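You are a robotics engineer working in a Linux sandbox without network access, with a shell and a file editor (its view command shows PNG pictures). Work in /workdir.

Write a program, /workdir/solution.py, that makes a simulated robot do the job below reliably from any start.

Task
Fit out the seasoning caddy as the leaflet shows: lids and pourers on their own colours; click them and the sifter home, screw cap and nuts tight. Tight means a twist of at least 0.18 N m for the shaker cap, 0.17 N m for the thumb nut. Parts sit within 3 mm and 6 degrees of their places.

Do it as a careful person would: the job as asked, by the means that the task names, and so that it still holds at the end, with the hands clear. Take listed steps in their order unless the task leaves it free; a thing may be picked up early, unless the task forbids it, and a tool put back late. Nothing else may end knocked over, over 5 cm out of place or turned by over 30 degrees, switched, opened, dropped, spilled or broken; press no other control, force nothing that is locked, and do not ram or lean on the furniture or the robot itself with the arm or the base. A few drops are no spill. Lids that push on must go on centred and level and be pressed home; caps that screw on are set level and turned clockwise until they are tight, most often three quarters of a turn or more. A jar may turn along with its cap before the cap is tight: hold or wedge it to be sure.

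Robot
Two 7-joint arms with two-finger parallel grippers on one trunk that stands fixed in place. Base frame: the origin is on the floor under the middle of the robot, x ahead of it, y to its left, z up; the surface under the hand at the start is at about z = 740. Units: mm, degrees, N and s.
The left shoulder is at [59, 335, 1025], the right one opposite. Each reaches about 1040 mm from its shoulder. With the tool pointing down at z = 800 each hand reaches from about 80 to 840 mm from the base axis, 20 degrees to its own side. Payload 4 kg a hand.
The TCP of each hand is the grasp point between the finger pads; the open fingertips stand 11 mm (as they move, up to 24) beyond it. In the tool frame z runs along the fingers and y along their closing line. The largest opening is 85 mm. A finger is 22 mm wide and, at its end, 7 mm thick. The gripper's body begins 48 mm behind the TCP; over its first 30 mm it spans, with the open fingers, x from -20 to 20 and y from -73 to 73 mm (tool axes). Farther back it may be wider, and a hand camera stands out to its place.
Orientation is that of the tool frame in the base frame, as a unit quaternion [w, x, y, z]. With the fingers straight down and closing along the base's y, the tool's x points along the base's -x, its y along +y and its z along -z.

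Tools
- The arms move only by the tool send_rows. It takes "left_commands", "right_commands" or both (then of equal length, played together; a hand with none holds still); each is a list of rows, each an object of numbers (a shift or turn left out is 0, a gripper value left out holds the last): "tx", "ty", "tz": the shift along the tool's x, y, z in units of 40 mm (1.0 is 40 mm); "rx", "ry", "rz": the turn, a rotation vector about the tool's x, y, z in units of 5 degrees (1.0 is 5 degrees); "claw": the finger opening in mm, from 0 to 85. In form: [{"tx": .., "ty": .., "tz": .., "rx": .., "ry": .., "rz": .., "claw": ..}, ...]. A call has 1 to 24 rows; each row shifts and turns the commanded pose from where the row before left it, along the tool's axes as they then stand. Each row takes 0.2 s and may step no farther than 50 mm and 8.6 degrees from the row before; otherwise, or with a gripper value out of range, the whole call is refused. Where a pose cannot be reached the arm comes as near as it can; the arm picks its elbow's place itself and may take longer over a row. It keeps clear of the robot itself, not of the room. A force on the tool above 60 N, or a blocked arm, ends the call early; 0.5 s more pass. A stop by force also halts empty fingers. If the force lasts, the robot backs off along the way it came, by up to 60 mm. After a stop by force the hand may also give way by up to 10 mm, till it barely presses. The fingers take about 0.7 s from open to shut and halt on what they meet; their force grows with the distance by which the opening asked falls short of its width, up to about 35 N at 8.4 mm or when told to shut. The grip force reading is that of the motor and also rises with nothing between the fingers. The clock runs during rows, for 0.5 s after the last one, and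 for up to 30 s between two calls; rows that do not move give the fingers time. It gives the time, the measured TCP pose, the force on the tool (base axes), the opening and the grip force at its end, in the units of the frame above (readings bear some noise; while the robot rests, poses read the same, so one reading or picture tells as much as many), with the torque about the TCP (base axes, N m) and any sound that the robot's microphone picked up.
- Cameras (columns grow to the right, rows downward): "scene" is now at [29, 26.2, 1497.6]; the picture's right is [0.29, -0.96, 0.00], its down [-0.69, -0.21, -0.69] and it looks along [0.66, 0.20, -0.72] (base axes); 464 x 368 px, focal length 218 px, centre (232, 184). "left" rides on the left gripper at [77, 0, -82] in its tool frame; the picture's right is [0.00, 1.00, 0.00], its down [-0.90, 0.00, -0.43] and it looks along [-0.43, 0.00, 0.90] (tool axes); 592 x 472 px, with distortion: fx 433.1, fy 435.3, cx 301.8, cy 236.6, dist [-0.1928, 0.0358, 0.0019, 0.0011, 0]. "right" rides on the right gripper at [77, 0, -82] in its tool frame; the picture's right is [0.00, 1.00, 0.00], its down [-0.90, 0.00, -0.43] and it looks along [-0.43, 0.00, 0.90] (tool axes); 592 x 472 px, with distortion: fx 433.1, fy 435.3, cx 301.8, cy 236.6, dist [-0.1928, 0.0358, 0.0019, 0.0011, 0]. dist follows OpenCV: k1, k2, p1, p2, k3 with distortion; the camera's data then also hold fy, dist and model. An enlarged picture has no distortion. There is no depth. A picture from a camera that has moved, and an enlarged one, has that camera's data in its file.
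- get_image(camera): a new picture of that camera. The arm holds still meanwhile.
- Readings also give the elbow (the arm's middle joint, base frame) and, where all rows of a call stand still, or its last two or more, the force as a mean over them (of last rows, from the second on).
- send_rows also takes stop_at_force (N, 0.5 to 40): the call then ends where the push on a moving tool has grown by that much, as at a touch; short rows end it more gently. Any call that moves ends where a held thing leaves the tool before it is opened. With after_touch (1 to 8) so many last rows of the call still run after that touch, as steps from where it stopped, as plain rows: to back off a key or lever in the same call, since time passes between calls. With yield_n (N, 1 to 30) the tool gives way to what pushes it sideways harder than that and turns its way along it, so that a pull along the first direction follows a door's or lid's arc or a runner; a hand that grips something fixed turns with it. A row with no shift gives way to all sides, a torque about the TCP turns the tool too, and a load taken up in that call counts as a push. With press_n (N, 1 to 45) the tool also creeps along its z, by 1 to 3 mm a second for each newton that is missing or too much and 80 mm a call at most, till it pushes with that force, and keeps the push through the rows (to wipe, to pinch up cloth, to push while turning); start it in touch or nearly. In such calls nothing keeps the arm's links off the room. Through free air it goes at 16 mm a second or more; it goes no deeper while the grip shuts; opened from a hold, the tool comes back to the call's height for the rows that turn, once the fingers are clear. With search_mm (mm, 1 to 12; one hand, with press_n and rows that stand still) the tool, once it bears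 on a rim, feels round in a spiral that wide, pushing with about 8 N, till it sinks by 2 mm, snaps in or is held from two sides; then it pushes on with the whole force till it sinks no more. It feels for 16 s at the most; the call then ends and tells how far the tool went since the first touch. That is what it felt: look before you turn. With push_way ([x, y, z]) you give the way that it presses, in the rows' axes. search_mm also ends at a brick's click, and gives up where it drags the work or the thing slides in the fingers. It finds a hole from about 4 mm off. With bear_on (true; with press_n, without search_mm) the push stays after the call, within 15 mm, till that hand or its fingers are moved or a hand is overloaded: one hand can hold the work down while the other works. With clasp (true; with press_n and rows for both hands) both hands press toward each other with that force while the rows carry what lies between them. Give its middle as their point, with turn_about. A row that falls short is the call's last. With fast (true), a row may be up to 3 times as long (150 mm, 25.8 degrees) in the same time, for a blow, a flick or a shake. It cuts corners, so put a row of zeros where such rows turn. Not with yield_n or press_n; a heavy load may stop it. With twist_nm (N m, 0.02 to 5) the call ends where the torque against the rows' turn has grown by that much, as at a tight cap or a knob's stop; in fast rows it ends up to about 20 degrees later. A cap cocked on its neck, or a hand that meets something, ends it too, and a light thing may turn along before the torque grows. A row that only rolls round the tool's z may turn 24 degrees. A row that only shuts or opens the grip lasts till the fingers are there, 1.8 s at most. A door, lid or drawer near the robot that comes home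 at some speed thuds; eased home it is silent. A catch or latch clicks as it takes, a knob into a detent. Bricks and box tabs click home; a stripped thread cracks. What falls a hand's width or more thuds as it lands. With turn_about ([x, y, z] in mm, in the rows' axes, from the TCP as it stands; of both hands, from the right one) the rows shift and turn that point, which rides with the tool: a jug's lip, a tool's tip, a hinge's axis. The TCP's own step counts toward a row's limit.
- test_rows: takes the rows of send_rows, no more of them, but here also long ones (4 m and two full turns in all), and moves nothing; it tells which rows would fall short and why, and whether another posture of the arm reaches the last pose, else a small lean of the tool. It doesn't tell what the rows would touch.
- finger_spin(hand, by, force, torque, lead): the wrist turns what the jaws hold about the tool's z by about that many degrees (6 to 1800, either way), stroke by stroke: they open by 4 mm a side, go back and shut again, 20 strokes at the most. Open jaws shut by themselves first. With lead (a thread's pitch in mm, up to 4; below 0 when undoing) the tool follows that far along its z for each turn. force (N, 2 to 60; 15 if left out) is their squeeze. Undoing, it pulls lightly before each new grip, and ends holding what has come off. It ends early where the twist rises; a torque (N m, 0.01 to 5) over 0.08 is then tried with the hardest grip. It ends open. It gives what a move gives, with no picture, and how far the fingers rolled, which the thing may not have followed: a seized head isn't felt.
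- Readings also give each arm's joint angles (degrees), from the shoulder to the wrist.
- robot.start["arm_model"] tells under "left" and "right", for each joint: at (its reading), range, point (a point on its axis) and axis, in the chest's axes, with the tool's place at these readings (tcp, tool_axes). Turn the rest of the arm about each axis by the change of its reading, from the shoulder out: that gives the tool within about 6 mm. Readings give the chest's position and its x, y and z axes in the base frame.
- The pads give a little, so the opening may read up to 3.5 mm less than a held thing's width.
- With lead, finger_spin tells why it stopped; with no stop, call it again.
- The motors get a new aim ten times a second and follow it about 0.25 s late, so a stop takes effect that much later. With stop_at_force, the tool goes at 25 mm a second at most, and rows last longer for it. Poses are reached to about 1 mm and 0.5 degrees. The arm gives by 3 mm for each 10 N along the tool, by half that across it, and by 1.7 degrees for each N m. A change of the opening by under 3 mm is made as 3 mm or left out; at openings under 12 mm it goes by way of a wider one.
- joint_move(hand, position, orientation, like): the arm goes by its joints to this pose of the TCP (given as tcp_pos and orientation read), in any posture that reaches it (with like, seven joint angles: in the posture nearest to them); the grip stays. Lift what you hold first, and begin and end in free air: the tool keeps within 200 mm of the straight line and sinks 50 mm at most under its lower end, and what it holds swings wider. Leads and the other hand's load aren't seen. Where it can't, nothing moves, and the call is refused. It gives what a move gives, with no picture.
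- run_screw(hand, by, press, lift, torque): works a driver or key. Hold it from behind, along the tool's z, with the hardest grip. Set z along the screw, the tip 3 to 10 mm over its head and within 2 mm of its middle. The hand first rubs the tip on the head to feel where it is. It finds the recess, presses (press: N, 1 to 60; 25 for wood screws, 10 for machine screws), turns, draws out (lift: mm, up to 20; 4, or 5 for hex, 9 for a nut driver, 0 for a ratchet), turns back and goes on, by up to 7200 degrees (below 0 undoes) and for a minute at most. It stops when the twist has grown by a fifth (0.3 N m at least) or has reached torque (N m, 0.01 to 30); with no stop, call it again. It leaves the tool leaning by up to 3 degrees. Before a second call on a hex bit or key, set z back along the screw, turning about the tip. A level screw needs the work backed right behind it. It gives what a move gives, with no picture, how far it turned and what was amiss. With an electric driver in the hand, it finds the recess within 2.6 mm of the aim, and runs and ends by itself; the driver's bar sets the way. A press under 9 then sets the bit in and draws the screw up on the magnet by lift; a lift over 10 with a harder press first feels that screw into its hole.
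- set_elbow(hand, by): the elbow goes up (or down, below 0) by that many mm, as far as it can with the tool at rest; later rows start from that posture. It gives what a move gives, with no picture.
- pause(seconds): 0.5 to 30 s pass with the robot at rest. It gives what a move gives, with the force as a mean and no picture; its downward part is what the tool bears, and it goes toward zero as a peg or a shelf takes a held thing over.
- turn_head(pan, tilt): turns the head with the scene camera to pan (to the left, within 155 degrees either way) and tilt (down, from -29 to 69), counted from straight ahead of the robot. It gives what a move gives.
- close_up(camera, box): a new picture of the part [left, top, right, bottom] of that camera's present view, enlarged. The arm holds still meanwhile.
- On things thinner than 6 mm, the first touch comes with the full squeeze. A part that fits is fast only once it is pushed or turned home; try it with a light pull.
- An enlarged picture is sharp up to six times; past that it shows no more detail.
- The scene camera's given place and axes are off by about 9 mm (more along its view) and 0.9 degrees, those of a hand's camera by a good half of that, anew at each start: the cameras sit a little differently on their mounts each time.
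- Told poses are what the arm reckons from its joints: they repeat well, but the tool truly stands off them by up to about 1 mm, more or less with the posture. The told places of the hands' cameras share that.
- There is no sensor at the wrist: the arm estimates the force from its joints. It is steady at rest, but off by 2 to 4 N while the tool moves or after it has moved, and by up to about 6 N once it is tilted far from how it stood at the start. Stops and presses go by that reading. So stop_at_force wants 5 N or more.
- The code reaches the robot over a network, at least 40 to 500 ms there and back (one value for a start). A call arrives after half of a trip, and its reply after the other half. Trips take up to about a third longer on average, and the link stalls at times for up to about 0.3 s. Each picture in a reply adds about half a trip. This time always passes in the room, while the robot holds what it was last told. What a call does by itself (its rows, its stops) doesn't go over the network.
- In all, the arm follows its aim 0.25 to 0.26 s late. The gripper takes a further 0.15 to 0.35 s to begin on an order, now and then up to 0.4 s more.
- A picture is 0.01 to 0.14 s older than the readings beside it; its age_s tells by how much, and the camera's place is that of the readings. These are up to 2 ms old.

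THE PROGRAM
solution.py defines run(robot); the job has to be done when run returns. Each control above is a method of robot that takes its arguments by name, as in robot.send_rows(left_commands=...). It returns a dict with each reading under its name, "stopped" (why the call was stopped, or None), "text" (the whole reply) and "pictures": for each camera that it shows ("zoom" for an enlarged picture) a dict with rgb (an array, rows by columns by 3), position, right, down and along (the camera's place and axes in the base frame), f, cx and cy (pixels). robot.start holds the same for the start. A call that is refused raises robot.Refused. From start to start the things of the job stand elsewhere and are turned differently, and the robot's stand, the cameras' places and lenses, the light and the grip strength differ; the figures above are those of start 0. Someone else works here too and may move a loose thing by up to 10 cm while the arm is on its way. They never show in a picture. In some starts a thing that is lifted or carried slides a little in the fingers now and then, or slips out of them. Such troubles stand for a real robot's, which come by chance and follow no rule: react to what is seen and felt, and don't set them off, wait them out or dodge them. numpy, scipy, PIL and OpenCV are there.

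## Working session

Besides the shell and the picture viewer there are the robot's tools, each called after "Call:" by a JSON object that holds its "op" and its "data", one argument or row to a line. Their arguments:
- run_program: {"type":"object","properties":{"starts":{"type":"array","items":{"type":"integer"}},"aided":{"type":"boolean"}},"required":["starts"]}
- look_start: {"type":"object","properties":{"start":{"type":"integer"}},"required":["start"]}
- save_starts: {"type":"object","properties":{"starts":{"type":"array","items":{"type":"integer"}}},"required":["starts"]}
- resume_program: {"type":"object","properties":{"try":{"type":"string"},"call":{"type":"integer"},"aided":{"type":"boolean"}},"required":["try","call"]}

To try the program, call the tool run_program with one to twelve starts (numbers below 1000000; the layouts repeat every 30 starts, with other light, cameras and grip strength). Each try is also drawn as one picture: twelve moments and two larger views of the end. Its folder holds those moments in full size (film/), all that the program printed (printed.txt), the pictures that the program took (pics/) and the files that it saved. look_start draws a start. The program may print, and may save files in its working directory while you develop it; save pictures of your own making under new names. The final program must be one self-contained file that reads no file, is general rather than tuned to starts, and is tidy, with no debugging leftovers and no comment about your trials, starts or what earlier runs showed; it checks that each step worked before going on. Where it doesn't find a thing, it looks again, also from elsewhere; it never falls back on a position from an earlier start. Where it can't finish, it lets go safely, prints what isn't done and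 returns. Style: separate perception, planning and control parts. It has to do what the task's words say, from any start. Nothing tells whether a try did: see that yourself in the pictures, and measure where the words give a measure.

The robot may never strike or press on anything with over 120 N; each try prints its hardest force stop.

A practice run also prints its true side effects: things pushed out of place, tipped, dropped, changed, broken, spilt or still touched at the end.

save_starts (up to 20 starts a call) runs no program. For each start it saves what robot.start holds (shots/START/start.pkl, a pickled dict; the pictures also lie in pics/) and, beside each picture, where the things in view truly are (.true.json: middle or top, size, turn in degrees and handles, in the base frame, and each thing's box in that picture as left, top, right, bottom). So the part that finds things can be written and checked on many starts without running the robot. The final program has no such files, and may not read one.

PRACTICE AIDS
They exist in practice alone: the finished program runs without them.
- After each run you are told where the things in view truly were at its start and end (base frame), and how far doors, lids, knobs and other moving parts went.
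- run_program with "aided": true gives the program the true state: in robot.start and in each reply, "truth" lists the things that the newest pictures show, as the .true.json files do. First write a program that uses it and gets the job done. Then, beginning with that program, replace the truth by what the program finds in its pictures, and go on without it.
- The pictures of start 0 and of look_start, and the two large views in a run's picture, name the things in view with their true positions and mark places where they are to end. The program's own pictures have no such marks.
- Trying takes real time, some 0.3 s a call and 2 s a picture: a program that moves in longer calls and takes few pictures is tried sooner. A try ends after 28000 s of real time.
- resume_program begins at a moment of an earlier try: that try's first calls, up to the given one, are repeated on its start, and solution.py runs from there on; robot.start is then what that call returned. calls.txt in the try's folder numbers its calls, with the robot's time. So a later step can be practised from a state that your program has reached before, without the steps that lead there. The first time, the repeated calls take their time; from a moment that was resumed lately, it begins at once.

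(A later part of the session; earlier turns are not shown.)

```bash
cd /workdir && sed -n 1,300p src/c_percept.py
```

```text
# ====================================================================== perception

# hue and its spread, least and most saturation, least and most brightness against the table
COLOURS = {
    'green': (125, 35, 0.22, 1.1, 0.02, 3), 'blue': (216, 20, 0.35, 1.1, 0.02, 3),
    'yellow': (42, 12, 0.55, 1.1, 0.05, 3), 'red': (3, 11, 0.60, 1.1, 0.03, 3),
    'pink': (-7, 14, 0.20, 0.80, 0.05, 3), 'black': (0, 999, -1, 0.25, -1, 0.45),
    'brass': (44, 13, 0.50, 1.1, 0.05, 3),
    'bamboo': (35, 9, 0.34, 0.85, 0.12, 3), 'walnut': (21, 13, 0.22, 0.90, 0.04, 1.1)}

CAMERA = frame((77, 0, -82), rotation(Y * -25.5) @ rotation(Z * 90))   # in the tool frame, as built
UNSEEN = 0.4                               # a mask's value behind the fingers and outside the picture


class View:
    """A hand camera's picture, with the hand's pose and the fingers' opening at that time."""

    def __init__(self, picture, tool, opening, mount):
        self.rgb, self.tool, self.opening = picture['rgb'], tool, opening
        self.pose = tool @ CAMERA @ offset(mount)
        self.focal = np.array([picture['f'], picture.get('fy', picture['f'])])
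        self.centre = np.array([picture['cx'], picture['cy']]) - 0.5
        self.lens = np.zeros(5) if picture.get('dist') is None else np.array(picture['dist'], float)
        self.size = np.array(self.rgb.shape[1::-1])
        self.smooth = cv2.GaussianBlur(np.sqrt(self.rgb.astype(np.float32) * 255), (0, 0), 0.7)
        self.masks, self.hsv = {}, None

    @property
    def eye(self):
        return self.pose[:3, 3]

    def move_by(self, motion):
        self.tool, self.pose = motion @ self.tool, motion @ self.pose

    def project(self, points):
        q = (points - self.eye) @ self.pose[:3, :3]
        depth = np.maximum(q[..., 2], 1)
        x, y = q[..., 0] / depth, q[..., 1] / depth
        k1, k2, p1, p2, k3 = self.lens
        r2 = np.minimum(x * x + y * y, 1.6)
        k = 1 + r2 * (k1 + r2 * (k2 + r2 * k3))
        return np.stack([x * k + 2 * p1 * x * y + p2 * (r2 + 2 * x * x),
                         y * k + 2 * p2 * x * y + p1 * (r2 + 2 * y * y)], -1) * self.focal + self.centre

    def inside(self, pixels, border=4):
        return ((pixels > border) & (pixels < self.size - 1 - border)).all(-1)

    def rays(self, pixels):
        xy = ((pixels - self.centre) / self.focal).reshape(-1, 1, 2)
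        xy = cv2.undistortPoints(xy, np.eye(3), self.lens).reshape(-1, 2)
        return np.hstack([xy, np.ones((len(xy), 1))]) @ self.pose[:3, :3].T

    def on_plane(self, pixels, height):
        rays = self.rays(pixels)
        return self.eye + rays * (height - self.eye[2]) / np.minimum(rays[:, 2:], -0.05)

    def clear_of_fingers(self, points):
        back = inverse(self.tool)
        return ~cut_by_boxes(gripper_model(self.opening)[4:], apply(back, points), apply(back, self.eye), 1.2)

    def mask(self, colour):
        """How well each pixel has that colour, from 0 to 1; the grey table sets the white point."""
        if self.hsv is None:
            image = cv2.GaussianBlur(self.rgb.astype(np.float32), (0, 0), 1.0)
            high, low = image.max(2), image.min(2)
            pale = (high - low < 0.33 * high) & (high >= np.percentile(high, 50)) & (low < 250)
            white = np.median(image[pale], axis=0) if pale.sum() > 2000 else np.full(3, 180, np.float32)
            self.hsv = cv2.split(cv2.cvtColor(image / white, cv2.COLOR_RGB2HSV))
        if colour not in self.masks:
            h, s, v = self.hsv
            if colour == 'dotted':
                size = int(6 * self.focal[0] / (self.eye[2] - TABLE)) // 2 * 2 + 3
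                around = cv2.morphologyEx(v, cv2.MORPH_CLOSE, cv2.getStructuringElement(cv2.MORPH_ELLIPSE, (size, size)))
                margins = [(0.85 - v / (around + 1e-3)) / 0.2, (around - 0.5) / 0.1]
            elif colour == 'white':
                size = int(50 * self.focal[0] / (self.eye[2] - TABLE))
                around = cv2.morphologyEx(v, cv2.MORPH_OPEN, np.ones((size, size)))
                margins = [(v / (around + 1e-3) - 1.15) / 0.1, (0.22 - s) / 0.1]
            else:
                hue, spread, s0, s1, v0, v1 = COLOURS[colour]
                margins = [(spread - np.abs(nearest_angle(h, hue) - hue)) / 6, (s - s0) / 0.1, (s1 - s) / 0.1,
                           (v - v0) / 0.04, (v1 - v) / 0.1]
            if colour == 'bamboo':
                chroma = np.where(margins[0] > -0.5, s * v, 0)
                size = int(14 * self.focal[0] / (self.eye[2] - TABLE))
                margins.append((chroma / (cv2.dilate(chroma, np.ones((size, size))) + 1e-3) - 0.7) / 0.4)
                margins.append((chroma - 0.22) / 0.1)
            mask = np.clip(np.min(margins, axis=0) + 0.5, 0, 1).astype(np.float32)
            for corners in gripper_model(self.opening)[4:]:
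                outline = self.project(apply(self.tool, box_points(corners + [[-1], [1]], 10)))
                cv2.fillConvexPoly(mask, cv2.convexHull(outline.astype(np.int32)), UNSEEN)
            self.masks[colour] = mask
        return self.masks[colour]

    def colour_at(self, colour, points):
        """The mask's value where the points appear."""
        uv = self.project(points).astype(np.float32)
        flat = uv.reshape(len(uv), -1, 2)
        values = [cv2.remap(self.mask(colour), part, None, cv2.INTER_LINEAR, borderValue=UNSEEN)
                  for part in np.array_split(flat, len(flat) // 30000 + 1)]
        return np.vstack(values).reshape(uv.shape[:-1])

    def edges_across(self, pixels, normals, reach):
        """For each pixel the strongest edges along its normal: their offsets and their weights."""
        along = normals[:, ::-1] * (-1, 1)
        steps = np.arange(-np.ceil(reach) - 1, np.ceil(reach) + 1.1, 0.5)
        grid = pixels[:, None] + normals[:, None] * steps[:, None]
        profile = sum(cv2.remap(self.smooth, (grid + k * along[:, None]).astype(np.float32), None, cv2.INTER_LINEAR,
                                borderMode=cv2.BORDER_REPLICATE) for k in (-2, -1, 0, 1, 2)) / 5
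        slope = np.linalg.norm(profile[:, 2:] - profile[:, :-2], axis=2)
        a, b, c = slope[:, :-2], slope[:, 1:-1], slope[:, 2:]
        place = steps[2:-2] + 0.25 * (a - c) / np.minimum(a - 2 * b + c, -1e-6)
        weight = np.where((b >= a) & (b > c), b * b / (b * b + 36), 0)
        best = np.argsort(-weight, axis=1)[:, :int(np.clip(reach / 2, 3, 8))]
        return np.take_along_axis(place, best, 1), np.take_along_axis(weight, best, 1)


def tool_of(picture):
    """The hand's pose that follows from the place given for its camera."""
    u, _, vt = np.linalg.svd(np.array([picture['right'], picture['down'], picture['along']], float).T)
    return frame(picture['position'], u @ vt) @ inverse(CAMERA)


def hidden(eye, points, things, margin=1.0):
    """Which of the points lie behind one of the things."""
    behind = np.zeros(len(points), bool)
    for thing in things:
        back = inverse(thing.pose)
        local, local_eye = apply(back, points), apply(back, eye)
        near = ~behind & cut_by_boxes(bounds(thing.model)[None], local, local_eye, margin)
        behind[near] = thing.model.hides(local[near], local_eye, margin)
    return behind


def visible_contour(view, model, pose, others):
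    """The model's edge points and their directions that the view shows, in the base frame."""
    points, tangents = model.contour(apply(inverse(pose), view.eye))
    points, tangents = apply(pose, points), tangents @ pose[:3, :3].T
    seen = view.inside(view.project(points)) & view.clear_of_fingers(points)
    seen[seen] = ~hidden(view.eye, points[seen], others)
    return points[seen], tangents[seen]


class EdgeFit:
    """The edges near a model's contour, and how the contour moves with each unknown."""

    def __init__(self):
        self.blocks = []

    def add(self, view, points, tangents, motions, spread):
        """motions: the points' motion per unknown, each scaled to that unknown's present doubt."""
        if len(points) < 4:
            return
        pixels = view.project(points)
        normals = unit(view.project(points + 0.1 * tangents) - pixels)[:, ::-1] * (1, -1)
        jacobian = np.stack([((view.project(points + 0.01 * m) - pixels) * normals).sum(1) * 100 for m in motions], 1)
        reach = np.clip(2.5 * np.percentile(np.linalg.norm(jacobian * spread, axis=1), 90), 3, 60)
        place, weight = view.edges_across(pixels, normals, reach)
        pad = ((0, 0), (0, 8 - place.shape[1]))
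        scale = np.maximum(1, 0.25 * view.focal[0] / np.linalg.norm(points - view.eye, axis=1))[:, None]
        self.blocks.append((jacobian / scale, np.pad(place, pad) / scale, np.pad(weight, pad)))

    def solve(self, at, spread):
        """The best step of the unknowns (in units of their prior doubt), and the share of edges met."""
        if not self.blocks:
            return 0 * at, 0.0
        jacobian, place, weight = (np.vstack(part) for part in zip(*self.blocks))
        rows = np.arange(len(place))

        def match(step, width):
            miss = place - (jacobian @ step)[:, None]
            agreement = weight * np.exp(-0.5 * (miss / width) ** 2)
            best = agreement.argmax(1)
            return miss[rows, best], agreement[rows, best]

        def descend(step, widths):
            for width in widths:
                miss, agreement = match(step, width)
                weighted = jacobian.T * agreement * 0.3 / width ** 2
                step = step + np.linalg.solve(weighted @ jacobian + np.eye(len(at)), weighted @ miss - at - step)
            return 0.3 * match(step, 0.8)[1].sum() - 0.5 * ((at + step) ** 2).sum(), step

        coarse = max(0.8, 0.15 * np.percentile(np.linalg.norm(jacobian * spread, axis=1), 80))
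        starts = np.zeros((1, len(at)))
        if coarse > 0.8 or spread > 0.9:
            trials = np.random.default_rng(0).uniform(-2.2, 2.2, (400 * len(at), len(at))) * spread
            few = rows[::len(rows) // 200 + 1]
            miss = place[few].astype(np.float32) - (trials @ jacobian[few].T).astype(np.float32)[..., None]
            score = (weight[few].astype(np.float32) * np.exp(-0.5 * (miss / coarse) ** 2)).max(2).sum(1)
            starts = np.vstack([starts, trials[np.argsort(-score)[:10]]])
        widths = np.geomspace(coarse * 1.3, 0.7, 8)
        step = max((descend(start, widths) for start in starts), key=lambda result: result[0])[1]
        return step, float(match(step, 1.0)[1].mean())


def motions_about(points, about, doubt):
    """How points move for each shift along, and each turn about, the axes of a frame."""
    axes, arm = about[:3, :3].T, points - about[:3, 3]
    ways = [np.tile(axis, (len(points), 1)) for axis in axes] + [np.radians(np.cross(axis, arm)) for axis in axes]
    return [way * size for way, size in zip(ways, doubt) if size > 0]


def fit_pose(model, pose, views, doubt, others=(), about=None):
    """Lays a model's edges onto the pictures. Returns its pose and the share of edges that were met.

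    doubt: how far the pose may be off, as three shifts and three turns in the frame `about`.
    """
    about = frame(pose[:3, 3]) if about is None else about
    doubt = np.array(doubt, float)
    unknowns, result, support = np.zeros((doubt > 0).sum()), pose, 0.0
    for spread in (1.0, 0.25, 0.05):
        fit = EdgeFit()
        for view in views:
            points, tangents = visible_contour(view, model, result, others)
            centre = shifted(about, apply(result @ inverse(pose), about[:3, 3]) - about[:3, 3])
            fit.add(view, points, tangents, motions_about(points, centre, doubt), spread)
        step, support = fit.solve(unknowns, spread)
        unknowns = unknowns + step
        six = np.zeros(6)
        six[doubt > 0] = unknowns * doubt[doubt > 0]
        result = about @ offset(six) @ inverse(about) @ pose
    return result, support


def remeasure(thing, view, doubt, others):
    """A thing's pose after a slide on what it rests on, and the share of edges that bear it out."""
    joined = thing.joined()
    model = Assembly([(part.model, inverse(thing.pose) @ part.pose) for part in [thing, *joined]])
    spin = 0 if isinstance(thing.model, Lathe) and thing.is_upright else doubt / 3
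    return fit_pose(model, thing.pose, [view], (doubt, doubt, 0, 0, 0, spin),
                    [other for other in others if other not in joined], frame(thing.middle))


def grip_seen(view, model, grip):
    """A held part's pose in the tool frame. It stays as it was unless a slide fits the view clearly better."""
    closing = view.tool[:3, 1]
    across = unit(np.cross(closing, Z))
    about = frame(apply(view.tool, Z * (fingertip(view.opening) - 10)), np.stack([across, closing, np.cross(across, closing)], 1))
    (_, kept), (pose, slid) = (fit_pose(model, view.tool @ grip, [view], doubt, (), about)
                               for doubt in ((0.5, 0.3, 0.7, 0.2, 0.5, 0), (3, 0.3, 5, 0.2, 5, 0)))
    note('slide', kept, slid, (pose - view.tool @ grip)[:3, 3], rotation_vector((inverse(view.tool) @ pose)[:3, :3] @ grip[:3, :3].T))
    return inverse(view.tool) @ pose if slid > max(kept + 0.18, 0.5) else grip


def calibrate(views, tray_pose, tray_doubt, mount):
    """Finds how a camera sits on its hand, and the tray's pose, from views of the tray from all sides."""
    tray_doubt, mount_doubt = np.array(tray_doubt, float), np.array([4, 4, 8, 0.6, 0.6, 0.6])
    tray_six, mount_six, result = np.zeros(6), np.array(mount, float), tray_pose
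    for spread in (1.0, 0.5, 0.2, 0.1, 0.03):
        fit = EdgeFit()
        for view in views:
            view.pose = view.tool @ CAMERA @ offset(mount_six)
            points, tangents = visible_contour(view, TRAY, result, ())
            fit.add(view, points, tangents, motions_about(points, frame(result[:3, 3]), tray_doubt)
                    + [-m for m in motions_about(points, view.pose, mount_doubt)], spread)
        free = tray_doubt > 0
        step, support = fit.solve(np.hstack([tray_six[free] / tray_doubt[free], mount_six / mount_doubt]), spread)
        tray_six[free] += step[:4] * tray_doubt[free]
        mount_six += step[4:] * mount_doubt
        result = shifted(turned(tray_pose, tray_six[3:], tray_pose[:3, 3]), tray_six[:3])
    return mount_six, result, support


def colour_template(model, axes):
    """Points inside a part's coloured piece, and two rings just outside it, for the part turned by axes."""
    patch = model.patch @ axes.T
    core = model.patch[np.random.default_rng(0).choice(len(patch), 48)]
    middle = (model.patch.min(0) + model.patch.max(0)) / 2
    core = (core + np.clip(middle - core, -2, 2)) @ axes.T
    hull = patch[ConvexHull(patch[:, :2]).vertices] * (1, 1, 0)
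    rim = np.vstack([np.linspace(a, b, int(np.linalg.norm(b - a) / 2) + 1) for a, b in zip(hull, np.roll(hull, -1, 0))])
    rim = rim[np.linspace(0, len(rim) - 1, 24).astype(int)]
    rim = rim + 5 * unit(np.cross(np.roll(rim, -1, 0) - np.roll(rim, 1, 0), Z))
    return core, np.stack([rim + Z * patch[:, 2].min(), rim + Z * patch[:, 2].max()])


def colour_scores(view, thing, axes, positions):
    """How well the colour fills the part's outline, and no more than that, at each of the positions."""
    def seen(points):
        return view.colour_at(thing.colour, positions.reshape(-1, *[1] * (points.ndim - 1), 3) + points)

    if thing.colour == 'dotted':
        holes, between = (np.vstack([circle(int(r * 3)) * r for r in radii]) + Z * SIFTER.height
                          for radii in ((6.7, 12.8), (9.8, 17, 18.5)))
        return 2 * seen(holes @ axes.T).mean(1) - 4 * seen(between @ axes.T).mean(1)
    core, halo = colour_template(thing.model, axes)
    score = seen(core).mean(1) * (1 - seen(halo).min(1).mean(1))
    patch = thing.model.patch
    if isinstance(thing.model, Solid) and thing.model is not TRAY:
        end = patch[patch[:, 0] > patch[:, 0].max() - 2]
        for side in (1, -1):
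            tips = np.array([(side * end[:, 0].max(), 0, z) for z in (end[:, 2].min(), end[:, 2].max())])
            within, beyond = (seen((tips + X * side * step) @ axes.T) for step in (-7, 7))
            score = score * (0.5 + 0.5 * within.mean(1) * (1 - beyond.min(1)))
    return score


def sightings(view, thing, base, others=(), near=None, within=0.0):
    """Where a thing that stands at the height `base` may be in a view, as (merit, pose), the best first."""
    patch = thing.model.patch
```

```bash
cd /workdir && sed -n 300,560p src/c_percept.py
```

```text
    patch = thing.model.patch
    is_round = isinstance(thing.model, Lathe)
    rows, columns = np.nonzero(view.mask(thing.colour) > 0.5)
    if not len(rows):
        return []
    level = patch[:, 2].max() if thing.colour == 'dotted' else (patch[:, 2].min() + patch[:, 2].max()) / 2
    spots = view.on_plane(np.stack([columns, rows], 1).astype(float), base + level)[:, :2]
    if near is not None:
        spots = spots[np.linalg.norm(spots - near[:2], axis=1) < within]
    pitch = 1.0 if thing.colour == 'dotted' else np.clip(np.ptp(patch[:, 1]) / 14, 3, 10)
    spots = np.unique(np.round(spots / pitch), axis=0) * pitch
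    if not len(spots):
        return []
    positions = np.hstack([spots, np.full((len(spots), 1), base)])
    yaws = [0] if is_round else np.arange(0, 180, 3)
    scores = np.array([colour_scores(view, thing, rotation(Z * yaw), positions) for yaw in yaws])
    score, yaw = scores.max(0), np.array(yaws)[scores.argmax(0)]
    found, least = [], max(0.15, 0.5 * score.max())
    while score.max() > least and len(found) < 5:
        best = score.argmax()
        doubt = (pitch / 2 + 2, pitch / 2 + 2, 0, 0, 0, 0 if is_round else 2)
        pose, support = fit_pose(thing.model, standing(positions[best], yaw[best]), [view], doubt, others)
        found.append((support * colour_scores(view, thing, pose[:3, :3], pose[None, :3, 3])[0], pose))
        score[np.linalg.norm(positions - positions[best], axis=1) < 22] = 0
    return sorted(found, key=lambda item: -item[0])


def overlaps(thing, pose, other):
    """Whether a thing at that pose would take up the place of another."""
    if other.model in (TRAY, RACK, LEAFLET):
        return False
    inside = apply(inverse(other.pose) @ pose, thing.model.patch)
    low, high = other.model.patch.min(0) - 3, other.model.patch.max(0) + 3
    if isinstance(other.model, Lathe):
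        return (np.hypot(inside[:, 0], inside[:, 1]) < other.model.radius - 3).any()
    return ((inside > low) & (inside < high))[:, :2].all(1).mean() > 0.15


def like(thing, pose):
    """Of the poses that look the same as this upright one, that which is turned most like the thing was."""
    if thing.pose is None:
        return pose
    if isinstance(thing.model, Lathe):
        return frame(pose[:3, 3], thing.pose[:3, :3])
    return pose if pose[:3, 0] @ thing.pose[:3, 0] > 0 else pose @ standing((0, 0, 0), 180)


def identify(views, wanted, known, near=None, within=0.0):
    """Gives each wanted thing that shows in the views its pose; the surest sightings are taken first."""
    kinds = {(thing.model, thing.colour): thing for thing in wanted}
    found = [(merit, kind, pose) for kind, thing in kinds.items() for view in views
             for merit, pose in sightings(view, thing, thing.base, known, near, within)]
    placed = []
    for merit, kind, pose in sorted(found, key=lambda item: -item[0]):
        thing = next((t for t in wanted if (t.model, t.colour) == kind and t not in placed), None)
        if thing and merit > 0.33 and not any(overlaps(thing, pose, other) for other in [*known, *placed]):
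            note('found', thing.name, merit, pose[:3, 3], heading(pose[:3, 0]))
            thing.pose = like(thing, pose)
            placed.append(thing)
    return placed


def faces_front(view, tray_pose):
    """Whether the brass plate lies on the side that the tray's pose takes for the front."""
    plate = np.array([(x, -y, WALL) for x in range(-24, 25, 6) for y in (73, 76)], float)
    front, back = (view.colour_at('walnut', apply(tray_pose, plate * (1, s, 1))[None]).mean() for s in (1, -1))
    return front < back + 0.2


def tray_guesses(view, tray):
    """Poses that a tray which has been moved may have, filled or not; the likeliest first."""
    rim = np.vstack([line((-109, y, WALL), (109, y, WALL), 12) for y in (74, -74)]
                    + [line((x * end, -y, WALL), (x * end, y, WALL), 8) for end in (1, -1) for x, y in ((109, 74), (125, 12), (160, 12))])
    outside = np.vstack([line((-109, y, 0), (109, y, 0), 12) for y in (100, -100)] + [[(150 * s, 45 * t, 0)] * 4 for s, t in SIDES])
    shifts = np.stack(np.meshgrid(*[np.arange(-130, 131, 5.0)] * 2, 0), -1).reshape(-1, 1, 3)
    poses = [turned(tray.pose, Z * yaw, tray.position) for yaw in range(-30, 31, 3)]
    scores = np.array([view.colour_at('walnut', shifts + apply(pose, rim)).mean(1)
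                       - view.colour_at('walnut', shifts + apply(pose, outside)).mean(1) for pose in poses])
    return [shifted(poses[yaw], shifts[scores[yaw].argmax(), 0]) for yaw in np.argsort(-scores.max(1))[:3]]


def is_seated(view, divider, others):
    """Whether a view shows a divider at its pose, and neither end of it riding high."""
    half = divider.model.cloud[:, 0].max()
    poses = [divider.pose] + [divider.pose @ frame(Z * 14, rotation(Y * np.degrees(sign * 14 / half))) for sign in (1, -1)]
    seated, *riding = (fit_pose(divider.model, pose, [view], (1, 0.7, 1, 0.5, 0.5, 0.3), others, pose)[1] for pose in poses)
    note('seated', seated, *riding)
    return seated > max(0.35, *riding)


class Outline:
    """What a view tells of a thing's outline near a spot: where its colour shows, and where it could."""

    def __init__(self, view, thing, known, spot):
        reach = np.linalg.norm(np.ptp(np.vstack(thing.model.lumps), axis=0)) / 2 + 18
        distance = np.linalg.norm(spot - view.eye)
        self.view, self.size = view, 72 if reach < 70 else 110
        self.pitch = 2 * reach * view.focal[0] / distance / self.size
        self.corner = view.project(spot) - self.pitch * self.size / 2
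        pixels = self.corner + self.pitch * np.indices((self.size, self.size)).reshape(2, -1).T[:, ::-1]
        rays = unit(view.rays(pixels))
        in_front, far = (view.eye + rays * depth for depth in (distance - 8, 2 * distance))
        colour = view.colour_at(tint(thing), far[:, None])[:, 0]
        telling = view.inside(pixels) & view.clear_of_fingers(far) & ~hidden(view.eye, in_front, known)
        telling &= ~((colour > 0.3) & hidden(view.eye, far, lookalikes(thing, known), 2.0))
        self.weight, self.colour = (part.reshape(self.size, -1).astype(np.float32) for part in (telling, telling * colour))

    def agreement(self, model, poses):
        """For each pose, the area that outline and colour share, and the area of both together."""
        corners = [np.einsum('nij,kj->nki', poses[:, :3, :3], lump) + poses[:, None, :3, 3] for lump in model.lumps]
        corners = [np.round((self.view.project(c) - self.corner) / self.pitch * 8).astype(np.int32) for c in corners]
        shared, covered = np.zeros((2, len(poses)))
        for index in range(len(poses)):
            canvas = np.zeros((self.size, self.size), np.float32)
            for lump in corners:
                cv2.fillConvexPoly(canvas, cv2.convexHull(lump[index]), 1, shift=3)
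            shared[index], covered[index] = np.vdot(canvas, self.colour), np.vdot(canvas, self.weight)
        return shared, covered + 0.6 * (self.colour.sum() - shared) + 1


def tint(thing):
    return 'white' if thing.colour == 'dotted' else thing.colour


def lookalikes(thing, known):
    """The known things that may show this one's colour."""
    kin = next((group for group in (('yellow', 'brass', 'bamboo'), ('red', 'pink')) if thing.colour in group), ())
    return [other for other in known if other.colour in (thing.colour, 'printed', *kin)]


def clues(view, thing, known):
    """The spots where a view shows a thing's colour that the known things don't account for, the likeliest first."""
    rows, columns = np.nonzero(view.mask(tint(thing)) > 0.5)
    if not len(rows):
        return []
    spare = ~hidden(view.eye, view.on_plane(np.stack([columns, rows], 1).astype(float), TABLE), lookalikes(thing, known), 3.0)
    image = np.zeros(view.rgb.shape[:2], np.uint8)
    image[rows[spare], columns[spare]] = 1
    image = cv2.morphologyEx(image, cv2.MORPH_OPEN, np.ones((3, 3)))
    _, _, stats, centres = cv2.connectedComponentsWithStats(cv2.morphologyEx(image, cv2.MORPH_CLOSE, np.ones((7, 7))))
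    sides = np.sort(np.ptp(np.vstack(thing.model.lumps), axis=0))
    shares = stats[1:, cv2.CC_STAT_AREA] * ((view.eye[2] - TABLE) / view.focal[0]) ** 2 / (0.75 * sides[1] * sides[2])
    return [view.on_plane(centres[1:][index][None], TABLE + 20)[0]
            for index in np.argsort(np.abs(np.log(shares))) if 0.15 < shares[index] < 4]


def middle_of_colour(views, thing, known, spot):
    """The middle of the space near a spot that has the thing's colour in all views."""
    reach = np.ptp(np.vstack(thing.model.lumps), axis=0).max() / 2 + 25
    across = np.linspace(-reach, reach, 25)
    grid = np.stack(np.meshgrid(spot[0] + across, spot[1] + across, np.arange(TABLE - 20, TABLE + 130, 5)), -1).reshape(-1, 3)
    weight = np.ones(len(grid))
    for view in views:
        weight *= view.colour_at(tint(thing), grid[:, None])[:, 0] + 0.03
        likely = weight > 0.01
        beyond = view.eye + 2 * (grid[likely] - view.eye)
        weight[likely] *= np.where(hidden(view.eye, beyond, lookalikes(thing, known), 2.0), 0.25, 1)
    weight = weight ** 3 + 1e-30
    return weight @ grid / weight.sum()


class Hunt:
    """Finds the pose of a thing that lies anyhow near a spot: by its outline in several views, then by its edges."""

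    def __init__(self, views, thing, known, spot):
        self.views, self.model, self.known = views, thing.model, known
        self.corners = np.vstack(thing.model.lumps)
        self.centre = frame((self.corners.min(0) + self.corners.max(0)) / 2)
        self.middle = middle_of_colour(views, thing, known, spot)
        self.outlines = [Outline(view, thing, known, self.middle) for view in views]
        self.random = np.random.default_rng(0)

    def overlap(self, poses):
        poses = np.array(poses)
        shared, whole = np.sum([outline.agreement(self.model, poses) for outline in self.outlines], axis=0)
        sunk = TABLE - (poses[:, 2, :3] @ self.corners.T + poses[:, 2, 3:]).min(1)
        return shared / whole - 0.01 * np.maximum(sunk - 1, 0)

    def nudged(self, pose, six):
        return pose @ self.centre @ offset(six) @ inverse(self.centre)

    def first_guesses(self):
        """The few attitudes that cover the colour best and differ from each other."""
        is_round = isinstance(self.model, Lathe)
        poses = [frame(self.middle, rotation(Z * yaw) @ rotation(X * roll)) @ inverse(self.centre)
                 for roll in range(0, 181, 30) for yaw in range(0, 360, 360 if is_round and roll % 180 == 0 else 15)]
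        picked, axes = [], [2] if is_round else [0, 2]
        for index in np.argsort(-self.overlap(poses)):
            if all(np.abs(np.diag(poses[index][:3, :3].T @ other[:3, :3])[axes]).min() < 0.85 for other in picked):
                picked.append(poses[index])
        return picked[:5]

    def climb(self, pose):
        """A random search for the best overlap nearby."""
        scale = (4, 4, 5, 12, 12, 0) if isinstance(self.model, Lathe) else (14, 5, 5, 12, 7, 7)
        for spread in np.geomspace(1.1, 0.15, 9):
            steps = self.random.normal(size=(36, 6)) * spread * scale
            scores = self.overlap([self.nudged(pose, step) for step in steps])
            best = steps[np.argsort(-scores)]
            poses = [self.nudged(pose, step) for step in (0 * best[0], best[0], best[:6].mean(0), 2 * best[:6].mean(0))]
            pose = poses[np.argmax(self.overlap(poses))]
        return pose

    def candidates(self):
        """Rough poses, with those that have the same outline."""
        rough = [self.climb(pose) for pose in self.first_guesses()]
        rough = [rough[index] for index in np.argsort(-self.overlap(rough))[:3]]
        if self.model is HANDLE:
            level = standing((rough[0] @ self.centre)[:3, 3], heading(rough[0][:3, 0])) @ inverse(self.centre)
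            rolled = [self.nudged(level, (0, 0, 0, roll, 0, 0)) for roll in range(-105, 106, 15)]
            return [pose for pose in rolled if apply(pose, HANDLE.cloud)[:, 2].min() > TABLE - 20] or rough
        return rough + [self.climb(self.nudged(pose, (0, 0, 0, 180, 0, 0))) for pose in rough]

    def best(self):
        """The likeliest pose and its merit, from 0 to 1."""
        doubt, results = (2, 2, 2, 5, 5, 0) if isinstance(self.model, Lathe) else (2.5, 2, 3, 5, 2, 2), []
        for pose in self.candidates():
            for _ in range(2):
                pose, support = fit_pose(self.model, pose, self.views, doubt, self.known, pose @ self.centre)
            count = sum(len(visible_contour(view, self.model, pose, self.known)[0]) for view in self.views)
            share = max(self.overlap([pose])[0], 0)
            results.append((count * (support - 0.25) * share ** 2, settled(self.model, pose), support * share))
        return max(results, key=lambda result: result[0])[1:]


def settled(model, pose):
    """A found pose, made exact where the part plainly stands, lies level or rests on the table."""
    middle, axes, up = bounds(model).mean(0), pose[:3, :3], pose[2, :3]
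    is_round = isinstance(model, Lathe)
    for face in (Z, -Z, unit(up * (1, 1, 0)) if is_round else Y * np.sign(up[1])):
        if angle_between(face, up) < 6:
            axes = rotation(swing(axes @ face, Z)) @ axes
    if is_round:
        axes = rotation(Z * heading(axes[:, 2])) @ rotation(Y * angle_between(axes[:, 2], Z))
    pose = frame(apply(pose, middle) - axes @ middle, axes)
    gap = apply(pose, model.cloud)[:, 2].min() - TABLE
    return shifted(pose, -Z * gap) if gap < 3.5 else pose


def likely_spots(views, thing, known, near):
    """The clues of all views, without repeats; those that are close to `near` come earlier."""
    spots = []
    for rank in sorted([(index + np.linalg.norm((spot - near)[:2]) / 50, *spot) for view in views
                        for index, spot in enumerate(clues(view, thing, known))]):
        if all(np.linalg.norm(rank[1:] - spot) > 25 for spot in spots):
            spots.append(np.array(rank[1:]))
    return spots


def find_anyhow(views, thing, known, near):
    """The likeliest pose of a thing that may lie anyhow and anywhere in the views, and its merit."""
    hunts = [Hunt(views, thing, known, spot) for spot in likely_spots(views, thing, known, near)[:8]]
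    hunts.sort(key=lambda hunt: -hunt.overlap(hunt.first_guesses()[:1])[0])
    return max((hunt.best() for hunt in hunts[:3]), key=lambda result: result[1], default=(None, 0.0))
```

```bash
cd /workdir && cat src/d_plan.py
```

```text
# ====================================================================== planning: the arms' ways

DOWN = np.diag([-1.0, 1.0, -1.0])
SHOULDER = {'left': np.array([59.0, 335.0, 1025.0]), 'right': np.array([59.0, -335.0, 1025.0])}
UPPER_ARM, FOREARM, WRIST = 421.0, 315.0, 309.0        # the last from the wrist to the TCP
OTHER = {'left': 'right', 'right': 'left'}


def pointing(yaw, lean=0.0):
    """Tool axes: down, turned by yaw, and leaning so that the camera comes on top."""
    return rotation(Z * yaw) @ rotation(Y * lean) @ DOWN


def bearing(side, position):
    return heading(position[:2] - SHOULDER[side][:2])


def nearest_side(position):
    return min(SHOULDER, key=lambda side: np.linalg.norm(SHOULDER[side][:2] - position[:2]))


def easy_yaw(side, position):
    """The tool's yaw at which the arm's last joint is halfway between its stops."""
    return bearing(side, position) + (165 if side == 'left' else -165)


def coordinates(side, pose):
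    """A tool pose as its position, its yaw (counted between the last joint's stops) and its tilt's x and y."""
    tilt = swing(-Z, pose[:3, 2])
    yaw = heading((rotation(tilt).T @ pose[:3, :3] @ DOWN)[:, 0])
    return np.array([*pose[:3, 3], nearest_angle(yaw, easy_yaw(side, pose[:3, 3])), *tilt[:2]])


def pose_at(six):
    return frame(six[:3], rotation((*six[4:], 0)) @ pointing(six[3]))


def awkwardness(side, pose):
    """How far the arm's last joint is from its middle."""
    return abs(coordinates(side, pose)[3] - easy_yaw(side, pose[:3, 3]))


def reaches(side, pose):
    """Whether an arm, with its elbow up, gets to a pose with some room left in its joints."""
    span = pose[:3, 3] - WRIST * pose[:3, 2] - SHOULDER[side]
    length = np.linalg.norm(span)
    if not 280 < length < 712:
        return False
    along = (UPPER_ARM ** 2 - FOREARM ** 2 + length ** 2) / (2 * length)
    elbow = along * unit(span) + np.sqrt(UPPER_ARM ** 2 - along ** 2) * unit(Z - span * span[2] / length ** 2)
    return angle_between(span - elbow, pose[:3, 2]) < 108 and awkwardness(side, pose) < 150


def can_work_at(side, pose):
    """Whether a hand can come to a pose along its fingers, and lift something from there."""
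    return all(reaches(side, at) for at in (pose, backed_off(pose, 70), shifted(pose, Z * 90)))


def paced(waypoints, step, turn_step):
    """Coordinates at an even pace through waypoints, without the first."""
    change = np.diff(waypoints, axis=0)
    turn = np.abs(change[:, 3]) + np.linalg.norm(change[:, 4:], axis=1)
    time = np.cumsum([0, *np.maximum(np.linalg.norm(change[:, :3], axis=1) / step, turn / turn_step) + 1e-9])
    ticks = np.linspace(0, time[-1], max(int(np.ceil(time[-1] - 1e-6)), 1) + 1)[1:]
    return np.stack([np.interp(ticks, time, column) for column in np.transpose(waypoints)], 1)


def path(side, poses, step, turn_step=8.0):
    """Poses along straight moves through the given ones, without the first."""
    return [pose_at(six) for six in paced([coordinates(side, pose) for pose in poses], step, turn_step)]


def backed_off(pose, by):
    return shifted(pose, -by * pose[:3, 2])


def camera_toward(point, distance, axes):
    """The hand's pose with these axes from which its camera looks at a point."""
    return frame(point - axes @ (CAMERA[:3, 3] + distance * CAMERA[:3, 2]), axes)


def camera_over(side, spot, height):
    """The hand's pose from which its camera looks down on a spot: straight, unless that is out of reach."""
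    poses = [camera_toward(np.array([spot[0], spot[1], TABLE]), height, pointing(bearing(side, spot) + 180, lean))
             for lean in (25.5, 33, 40, 50)]
    return next((pose for pose in poses if reaches(side, pose)), poses[-1])


def obstacle_points(things):
    return np.vstack([np.zeros((0, 3))] + [apply(thing.pose, thing.model.cloud) for thing in things])


def clearance(boxes, pose, points):
    """The gap between boxes that ride with a pose and the points; gaps over 20 count as 20."""
    local = apply(inverse(pose), points)
    close = ((local > boxes[:, 0].min(0) - 20) & (local < boxes[:, 1].max(0) + 20)).all(1)
    return min(gap_to_boxes(boxes, local[close]), 20.0)


def lift_needed(boxes, pose, points, margin=14.0):
    """How far boxes that ride with a pose have to rise to pass over the points and the table."""
    corners = apply(pose, corners_of(boxes))
    under = ((points > corners.min(0) - 2 * margin) & (points < corners.max(0) + 2 * margin))[:, :2].all(1)
    enter, leave = spans_in_boxes(boxes, apply(inverse(pose), points[under]), -pose[None, 2, :3], margin)
    return max(leave[leave > enter].max(initial=-np.inf), TABLE + margin - corners[:, 2].min())


class Ground:
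    """The part of the table that the things were found on, as a grid."""

    PITCH = 15.0

    def __init__(self, things):
        places = np.array([thing.position[:2] for thing in things])
        self.low, self.high = places.min(0) - (10, 90), places.max(0) + (0, 90)
        self.nodes = np.stack(np.meshgrid(*map(np.arange, self.low, self.high, [self.PITCH] * 2)), -1).reshape(-1, 2)
        self.links = KDTree(self.nodes).sparse_distance_matrix(KDTree(self.nodes), 1.5 * self.PITCH).tocsr()

    def contains(self, points, margin):
        return bool(((points[..., :2] > self.low - margin) & (points[..., :2] < self.high + margin)).all())

    def room(self, points):
        """For each node the distance to the nearest thing."""
        return KDTree(points[:, :2]).query(self.nodes)[0]

    def track(self, start, goal, points):
        """A way between two spots that passes over free table where it can, and keeps off the front edge."""
        cost = 1 + np.clip(40 - self.room(points), 0, 30) / 6 + np.clip(self.low[0] + 40 - self.nodes[:, 0], 0, 40) / 15
        first, node = KDTree(self.nodes).query([start, goal])[1]
        before = csgraph.dijkstra(self.links.multiply(cost), indices=first, return_predecessors=True)[1]
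        track = [goal]
        while node != first and before[node] != first:
            node = before[node]
            track.append(self.nodes[node])
        track = np.array([start, *reversed(track)])
        for _ in range(4):
            track[1:-1] = (track[:-2] + track[1:-1] + track[2:]) / 3
        return track

    def free_spots(self, points, near, side):
        """Roomy places, apart from each other and not far from `near`, for that hand and the left one."""
        worth = np.minimum(self.room(points), 100) - np.linalg.norm(self.nodes - near[:2], axis=1) / 12
        worth[self.nodes[:, 0] < self.low[0] + 40] = -np.inf
        for shoulder, reach in ((SHOULDER['left'], 740), (SHOULDER[side], 740 if side == 'left' else 700)):
            worth[np.linalg.norm(self.nodes - shoulder[:2], axis=1) > reach] = -np.inf
        spots = []
        while len(spots) < 6 and np.isfinite(worth.max()):
            spots.append(np.array([*self.nodes[worth.argmax()], TABLE]))
            worth[np.linalg.norm(self.nodes - spots[-1][:2], axis=1) < 70] = -np.inf
        return spots


def route(side, start, goal, bodies, points, track=None):
    """Poses that lead a hand over everything, from straight above the start to straight above the goal.

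    bodies: the hand and its load, each as boxes and their pose in the tool frame.
    track: a way across the table for the last of the bodies, along which it stays low.
    """
    ends = np.array([coordinates(side, start), coordinates(side, goal)])
    if track is None:
        way = np.vstack([ends[:1], paced(ends, 15, 8)])
    else:
        done = np.cumsum([0, *np.linalg.norm(np.diff(track, axis=0), axis=1) + 1e-6])
        share = np.linspace(0, 1, max(len(track), len(paced(ends, 15, 8)) + 1))
        way = ends[0] + share[:, None] * (ends[1] - ends[0])
        on_track = np.stack([np.interp(share, done / done[-1], column) for column in track.T], 1)
        way[:, :2] += on_track - np.array([(pose_at(six) @ bodies[-1][1])[:2, 3] for six in way])
    least = way[:, 2] + [max(lift_needed(boxes, pose_at(six) @ at, points) for boxes, at in bodies) for six in way]
    least = np.maximum(least, way[:, 2] if track is None else -np.inf)
    least[[0, -1]] = np.maximum(least[[0, -1]], ends[:, 2])
    apart = np.abs(np.subtract.outer(*[np.arange(len(way))] * 2))
    way[:, 2] = (least - 12 * np.maximum(apart - 2, 0)).max(1)
    return [pose_at(six) for six in way]


def viewpoints(side, spot, distance, things, count=5):
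    """Poses from which a hand's camera sees a spot from sides that differ as much as they can."""
    points, hand = obstacle_points(things), gripper_model(85)
    poses = [camera_toward(spot, distance, pointing(bearing(side, spot) + 180 + yaw, lean))
             for lean in (25.5, 52, 0, 40) for yaw in (0, -35, 35, -65, 65, -100, 100)]
    poses = [pose for pose in poses if reaches(side, pose) and lift_needed(hand, pose, points) < 0]
    sights = [(pose @ CAMERA)[:3, 3] - spot for pose in poses]
    blocked = [hidden(spot + sight, spot[None] + 25 * unit(sight), things)[0] for sight in sights]
    picked = [0] if poses else []
    while len(picked) < min(count, len(poses)):
        apart = [min(angle_between(sight, sights[index]) for index in picked) for sight in sights]
        picked.append(int(np.argmax(np.where(blocked, 0.2, 1) * apart)))
    return sorted((poses[index] for index in picked), key=lambda pose: coordinates(side, pose)[3])


# ====================================================================== planning: grips

# the hand, the tool's pose in the part's frame, the part's width there, and the opening to come with
Grasp = namedtuple('Grasp', 'side pose width opening')

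# for each model: its width between the pads, and the least height of the fingertips over its foot
GRIPS = {POT: (56, 45), CRUET: (54, 45), SHAKER: (54, 45), POURER: (25.4, 8.5), LID: (18, 12.5), SIFTER: (43, 6),
         CAP: (51.4, 9), NUT: (24.4, 7), LONG_DIVIDER: (6, 22), SHORT_DIVIDER: (6, 22), HANDLE: (22, 99)}

# for each round model: the heights at which it can be pinched across, and its width there
WAISTS = {POT: ((20, 56), (34, 56), (48, 56)), CRUET: ((22, 54), (36, 54), (50, 54), (85, 24)),
          SHAKER: ((22, 54), (36, 54), (52, 54), (74, 43)), POURER: ((14, 25.4),), LID: ((19.6, 18), (8, 56)),
          SIFTER: ((9, 43),), CAP: ((11, 51.4),), NUT: ((8, 24.4),)}


def usual_grasps(model, lean):
    """The tool's poses, in an upright part's frame, for a grip from above with that lean."""
    width, lowest = GRIPS[model]
    if model is HANDLE:
        ways = [rotation(X * lean * sign) @ DOWN for sign in (1, -1)]
        return [frame(Z * GRIP_HEIGHT - axes[:, 2] * (fingertip(width) - 14), axes) for axes in ways]
    ways = [pointing(0, lean * sign) for sign in ((1,) if isinstance(model, Lathe) else (1, -1))]
    spot = Z * (lowest + 12 * np.cos(np.radians(lean)) + 11 * np.sin(np.radians(lean))) - X * 22 * (model is SHORT_DIVIDER)
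    return [frame(spot - axes[:, 2] * (fingertip(width) - 12), axes) for axes in ways]


def plan_transfer(thing, goal, points, sides, leans):
    """The most upright and roomy way to take a standing thing to its goal.

    Returns the grasp and the goal, turned about its own axis to suit, or None if there is no way.
    """
    width = GRIPS[thing.model][0]
    yaws = [standing((0, 0, 0), yaw) for yaw in range(0, 360, 10 if isinstance(thing.model, Lathe) else 180)]

    def room(side, pose, margin):
        if not all(reaches(side, shifted(pose, Z * up)) for up in (0, 150 if thing.model is HANDLE else 100)):
            return -99
        near = points[(np.linalg.norm(points[:, :2] - pose[:2, 3], axis=1) < 160) & (points[:, 2] > pose[2, 3] - 45)]
        return min(clearance(gripper_model(width + margin), pose, near), 10) - awkwardness(side, pose) / 60

    best, best_worth = None, -np.inf
    for lean, side in itertools.product(leans, sides):
        if best_worth > 13 - lean / 3:
            break
        for grasp in usual_grasps(thing.model, lean):
            at_pick, at_place = ([room(side, pose @ yaw @ grasp, margin) for yaw in yaws]
                                 for pose, margin in ((thing.pose, 16), (goal, 10)))
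            least = min(max(at_pick), max(at_place))
            worth = least + 0.2 * (max(at_pick) + max(at_place)) - lean / 3
            if least > -2 and worth > best_worth:
                pick, place = yaws[np.argmax(at_pick)], yaws[np.argmax(at_place)]
                best, best_worth = (Grasp(side, pick @ grasp, width, width + 16), goal @ place @ inverse(pick)), worth
    return best


def plan_hold(jar, points):
    """The right hand's pose for holding a jar from the side, under its cap and over the dividers."""
    def worth(pose):
        poses = [backed_off(pose, back) for back in (0, 20, 45, 70)]
        if not all(reaches('right', at) for at in poses):
            return -99
        gaps = [clearance(gripper_model(66), at, points) for at in poses]
        return min(gaps) + 0.1 * min(gaps[2:]) + angle_between(-Z, pose[:3, 2]) / 10

    ways = [pointing(yaw, lean) for yaw in range(190, 280, 5) for lean in (70, 75, 80)]
    best = max((frame(jar.position + Z * 60 - axes[:, 2] * 9, axes) for axes in ways), key=worth)
    return best if worth(best) > 7 else None


def plan_upright(spot, opening, points):
    """The left hand's upright pose at a spot that has the most room."""
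    poses = [frame(spot, pointing(bearing('left', spot) + turn)) for turn in range(90, 271, 10)]
    return max(poses, key=lambda pose: min(clearance(gripper_model(opening), pose, points), 10)
               - awkwardness('left', pose) / 100)


def pinches(model):
    """Where a part can be pinched, each as a point, the closing line and the width there."""
    if isinstance(model, Lathe):
        ends = [(way * 16 + Z * 32, Z * sign, 64) for way in circle(12) for sign in (1, -1)] if model is POT else []
        return ends + [(Z * height, way, width) for height, width in WAISTS[model] for way in circle(24)]
    if model is HANDLE:
        legs = [((111.5 * end, 0, 60), X * sign, 18) for end, sign in SIDES]
        return legs + [(Z * GRIP_HEIGHT, way, 22) for way in np.roll(circle(24), 1, axis=1)]
    places = (-80, -56, -18, 0, 18, 56, 80) if model is LONG_DIVIDER else (-58, -40, -18, 18, 40, 58)
    return [pinch for x in places for sign in (1, -1)
            for pinch in (((x, 0, 10), Y * sign, 6), ((x, 0, 32), Y * sign, 6), ((x, 0, 21), Z * sign, 42))]


Rescue = namedtuple('Rescue', 'pick rest meeting taker', defaults=(None, None))


class RescuePlanner:
    """Finds ways to stand a fallen thing up on free table, or to bring it a step closer to that.

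    A Rescue has the grasp to pick it by and the pose to leave it in. Where one hand can't turn it
    far enough, it also has the thing's pose at which the hands meet, and the grasp of the second.
    play: by how much the fingers come wider than the thing.
    """

    def __init__(self, thing, points, ground, play):
        self.thing, self.model, self.points, self.ground, self.play = thing, thing.model, points, ground, play
        self.spots = {side: ground.free_spots(points, thing.position, side) for side in SHOULDER}
        self.grasps, worth = [], []
        turns = Rotation.from_rotvec(np.outer(range(0, 360, 15), Y), degrees=True).as_matrix()
        for point, closing, width in pinches(self.model):
            across = unit(np.cross(closing, np.eye(3)[np.argmin(np.abs(closing) + (0, 2e-3, 1e-3 if self.model is HANDLE else -1e-3))]))
            off_centre = np.linalg.norm(point - bounds(self.model).mean(0))
            for axes, bite in itertools.product(np.stack([across, closing, np.cross(across, closing)], 1) @ turns, (2, 6, 11)):
                self.grasps.append(Grasp(None, frame(point - axes[:, 2] * (fingertip(width) - bite), axes), width, width + play))
                worth.append(bite / 2 - off_centre / 12)
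        self.poses, self.worth = np.array([grasp.pose for grasp in self.grasps]), np.array(worth)
        outlines = {width: corners_of(self.sweep(width)) for width in {grasp.width for grasp in self.grasps}}
        self.outlines = np.array([outlines[grasp.width] for grasp in self.grasps])
        self.upright = self.ease(shifted(self.poses, Z * TABLE))
        self.standing_rest, self.can_pick = functools.cache(self.standing_rest), functools.cache(self.can_pick)

    def sweep(self, width):
        """The hand's boxes while it shuts on something of that width."""
        return np.vstack([gripper_model(width + 1)[4:], gripper_model(width + self.play)])

    def ease(self, tools):
        """For each grasp, at these tool poses: the higher, the more upright; -inf where the table is in the way."""
        lowest = np.einsum('nkj,nj->nk', self.outlines, tools[:, 2, :3]).min(1) + tools[:, 2, 3]
        lean = np.degrees(np.arccos(np.clip(-tools[:, 2, 2], -1, 1)))
        return np.where((lowest > TABLE + 0.5) & (lean < 72), -(lean / 25) ** 2 - 3 * np.abs(tools[:, 2, 1]), -np.inf)

    def is_clear(self, grasp, pose, points):
        """Whether the hand can come to a grasp of the thing at that pose, and shut, without meeting the points."""
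        tool, least = pose @ grasp.pose, self.play / 3 - 3.5
        return clearance(self.sweep(grasp.width), tool, points) > least and all(
            clearance(gripper_model(grasp.opening), backed_off(tool, back), points) > least for back in (15, 35, 60))

    def fits(self, grasp):
        """Whether a grasp touches the thing with the pads alone."""
        return clearance(gripper_model(grasp.width + 2), grasp.pose, self.model.cloud) > 0.3 and all(
            clearance(gripper_model(grasp.opening), backed_off(grasp.pose, back), self.model.cloud) > 1 for back in (8, 20, 40))

    def can_pick(self, index):
        return self.fits(self.grasps[index]) and self.is_clear(self.grasps[index], self.thing.pose, self.points)

    def ranked(self, ease):
        order = np.argsort(-(self.worth + ease))
        return order[np.isfinite(ease[order])]

    def picks(self, ease):
        """The grasps that the thing can be picked by, in the order of their worth with that ease."""
        first = nearest_side(self.thing.position)
        for index in self.ranked(self.ease(self.thing.pose @ self.poses) + ease):
            for side in (first, OTHER[first]):
                if can_work_at(side, self.thing.pose @ self.poses[index]) and self.can_pick(index):
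                    yield index, self.grasps[index]._replace(side=side)

    def rest(self, index, side, attitudes):
        """A pose on a free spot, in the first of the attitudes that suits, that a hand can leave the thing in."""
        grasp, body = self.grasps[index], bounds(self.model)[None]
        for axes, spot in itertools.product(attitudes, self.spots[side]):
            axes = rotation(Z * bearing(side, spot)) @ axes
            pose = frame(spot - (axes @ body[0].mean(0)) * (1, 1, 0) - Z * (self.model.cloud @ axes[2]).min(), axes)
            if (can_work_at(side, pose @ grasp.pose) and self.ground.contains(apply(pose, corners_of(body)), 25)
                    and clearance(body, pose, self.points) > 15 and self.is_clear(grasp, pose, self.points)):
                return pose
        return None

    def standing_rest(self, index, side):
        """A place to stand the thing up in, with the last joint near its middle if that can be."""
        spot = np.array([600, SHOULDER[side][1], TABLE])
        yaws = sorted(range(0, 360, 20), key=lambda yaw: awkwardness(side, standing(spot, yaw) @ self.poses[index]))
        return self.rest(index, side, [rotation(Z * yaw) for yaw in yaws])

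    def stand_up(self):
        for index, grasp in itertools.islice(self.picks(self.upright), 40):
            rest = self.standing_rest(index, grasp.side)
            if rest is not None:
                yield Rescue(grasp, rest)

    def lay_down(self):
        """Ways to lay the thing on its side, with its top toward the shoulder as far as that can be."""
        ups = unit(-self.poses[:, :3, 2] * ((1, 1, 0) if isinstance(self.model, Lathe) else Y) + 1e-6 * Y)
        lying = np.stack([np.tile(-Z, (len(ups), 1)), np.cross(ups, -Z), ups], 1)
        tools = self.poses.copy()
        tools[:, :3] = lying @ self.poses[:, :3]
        tools[:, 2, 3] += TABLE + self.model.cloud[:, 1].max()
        for yaws in ((0, -25, 25), (-60, 60, -100, 100, -140, 140, 180)):
            for index, grasp in itertools.islice(self.picks(self.ease(tools)), 30):
                rest = self.rest(index, grasp.side, [rotation(Z * yaw) @ lying[index] for yaw in yaws])
                if rest is not None:
                    yield Rescue(grasp, rest)

    def hand_over(self):
        from_above = np.where(self.poses[:, 2, 2] < -0.95, self.upright, -np.inf)
        takers = [index for index in self.ranked(from_above)[:80] if self.fits(self.grasps[index])]
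        for _, grasp in itertools.islice(self.picks(0), 30):
            giver = apply(grasp.pose, np.vstack([box_points(corners, 7) for corners in self.sweep(grasp.width)]))
            for index in takers:
                taker = self.grasps[index]._replace(side=OTHER[grasp.side])
                if all(clearance(self.sweep(taker.width), backed_off(taker.pose, back), giver) > 6 for back in (0, 25, 60)):
                    meeting, rest = self.meeting(grasp, taker), self.standing_rest(index, taker.side)
                    if meeting is not None and rest is not None:
                        yield Rescue(grasp, rest, meeting, taker)
                        break

    def meeting(self, *grasps):
        """The thing's pose in the air at which both hands reach their grasps, each from its own side."""
        left, right = (grasp.pose for grasp in sorted(grasps, key=lambda grasp: grasp.side))
        level = frame(axes=rotation(swing(right[:3, 2] - left[:3, 2], Y))) @ frame(-bounds(self.model).mean(0))
        options = []
        for roll in range(0, 360, 15):
            pose = frame((540, 0, TABLE + 200), rotation(Y * roll)) @ level
            tools = [(grasp.side, backed_off(pose @ grasp.pose, back)) for grasp in grasps for back in (0, 70)]
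            if all(tool[2, 2] < 0.1 and reaches(side, tool) for side, tool in tools):
                options.append((max(awkwardness(side, tool) + 200 * tool[2, 2] for side, tool in tools), pose, tools))
        if not options:
            return None
        _, pose, tools = min(options, key=lambda option: option[0])
        bodies = [(gripper_model(85), tool) for _, tool in tools] + [(bounds(self.model)[None], pose)]
        return shifted(pose, Z * max(lift_needed(*body, self.points, 30) for body in bodies))

    def plans(self):
        """A few plans of each kind, the simplest kind first."""
        kinds = [self.stand_up, self.lay_down, self.hand_over]
        if self.model in (LID, SIFTER, LONG_DIVIDER, SHORT_DIVIDER):
            kinds = [self.stand_up, self.hand_over, self.lay_down]
        for kind in kinds:
            yield from itertools.islice(kind(), 6)
```

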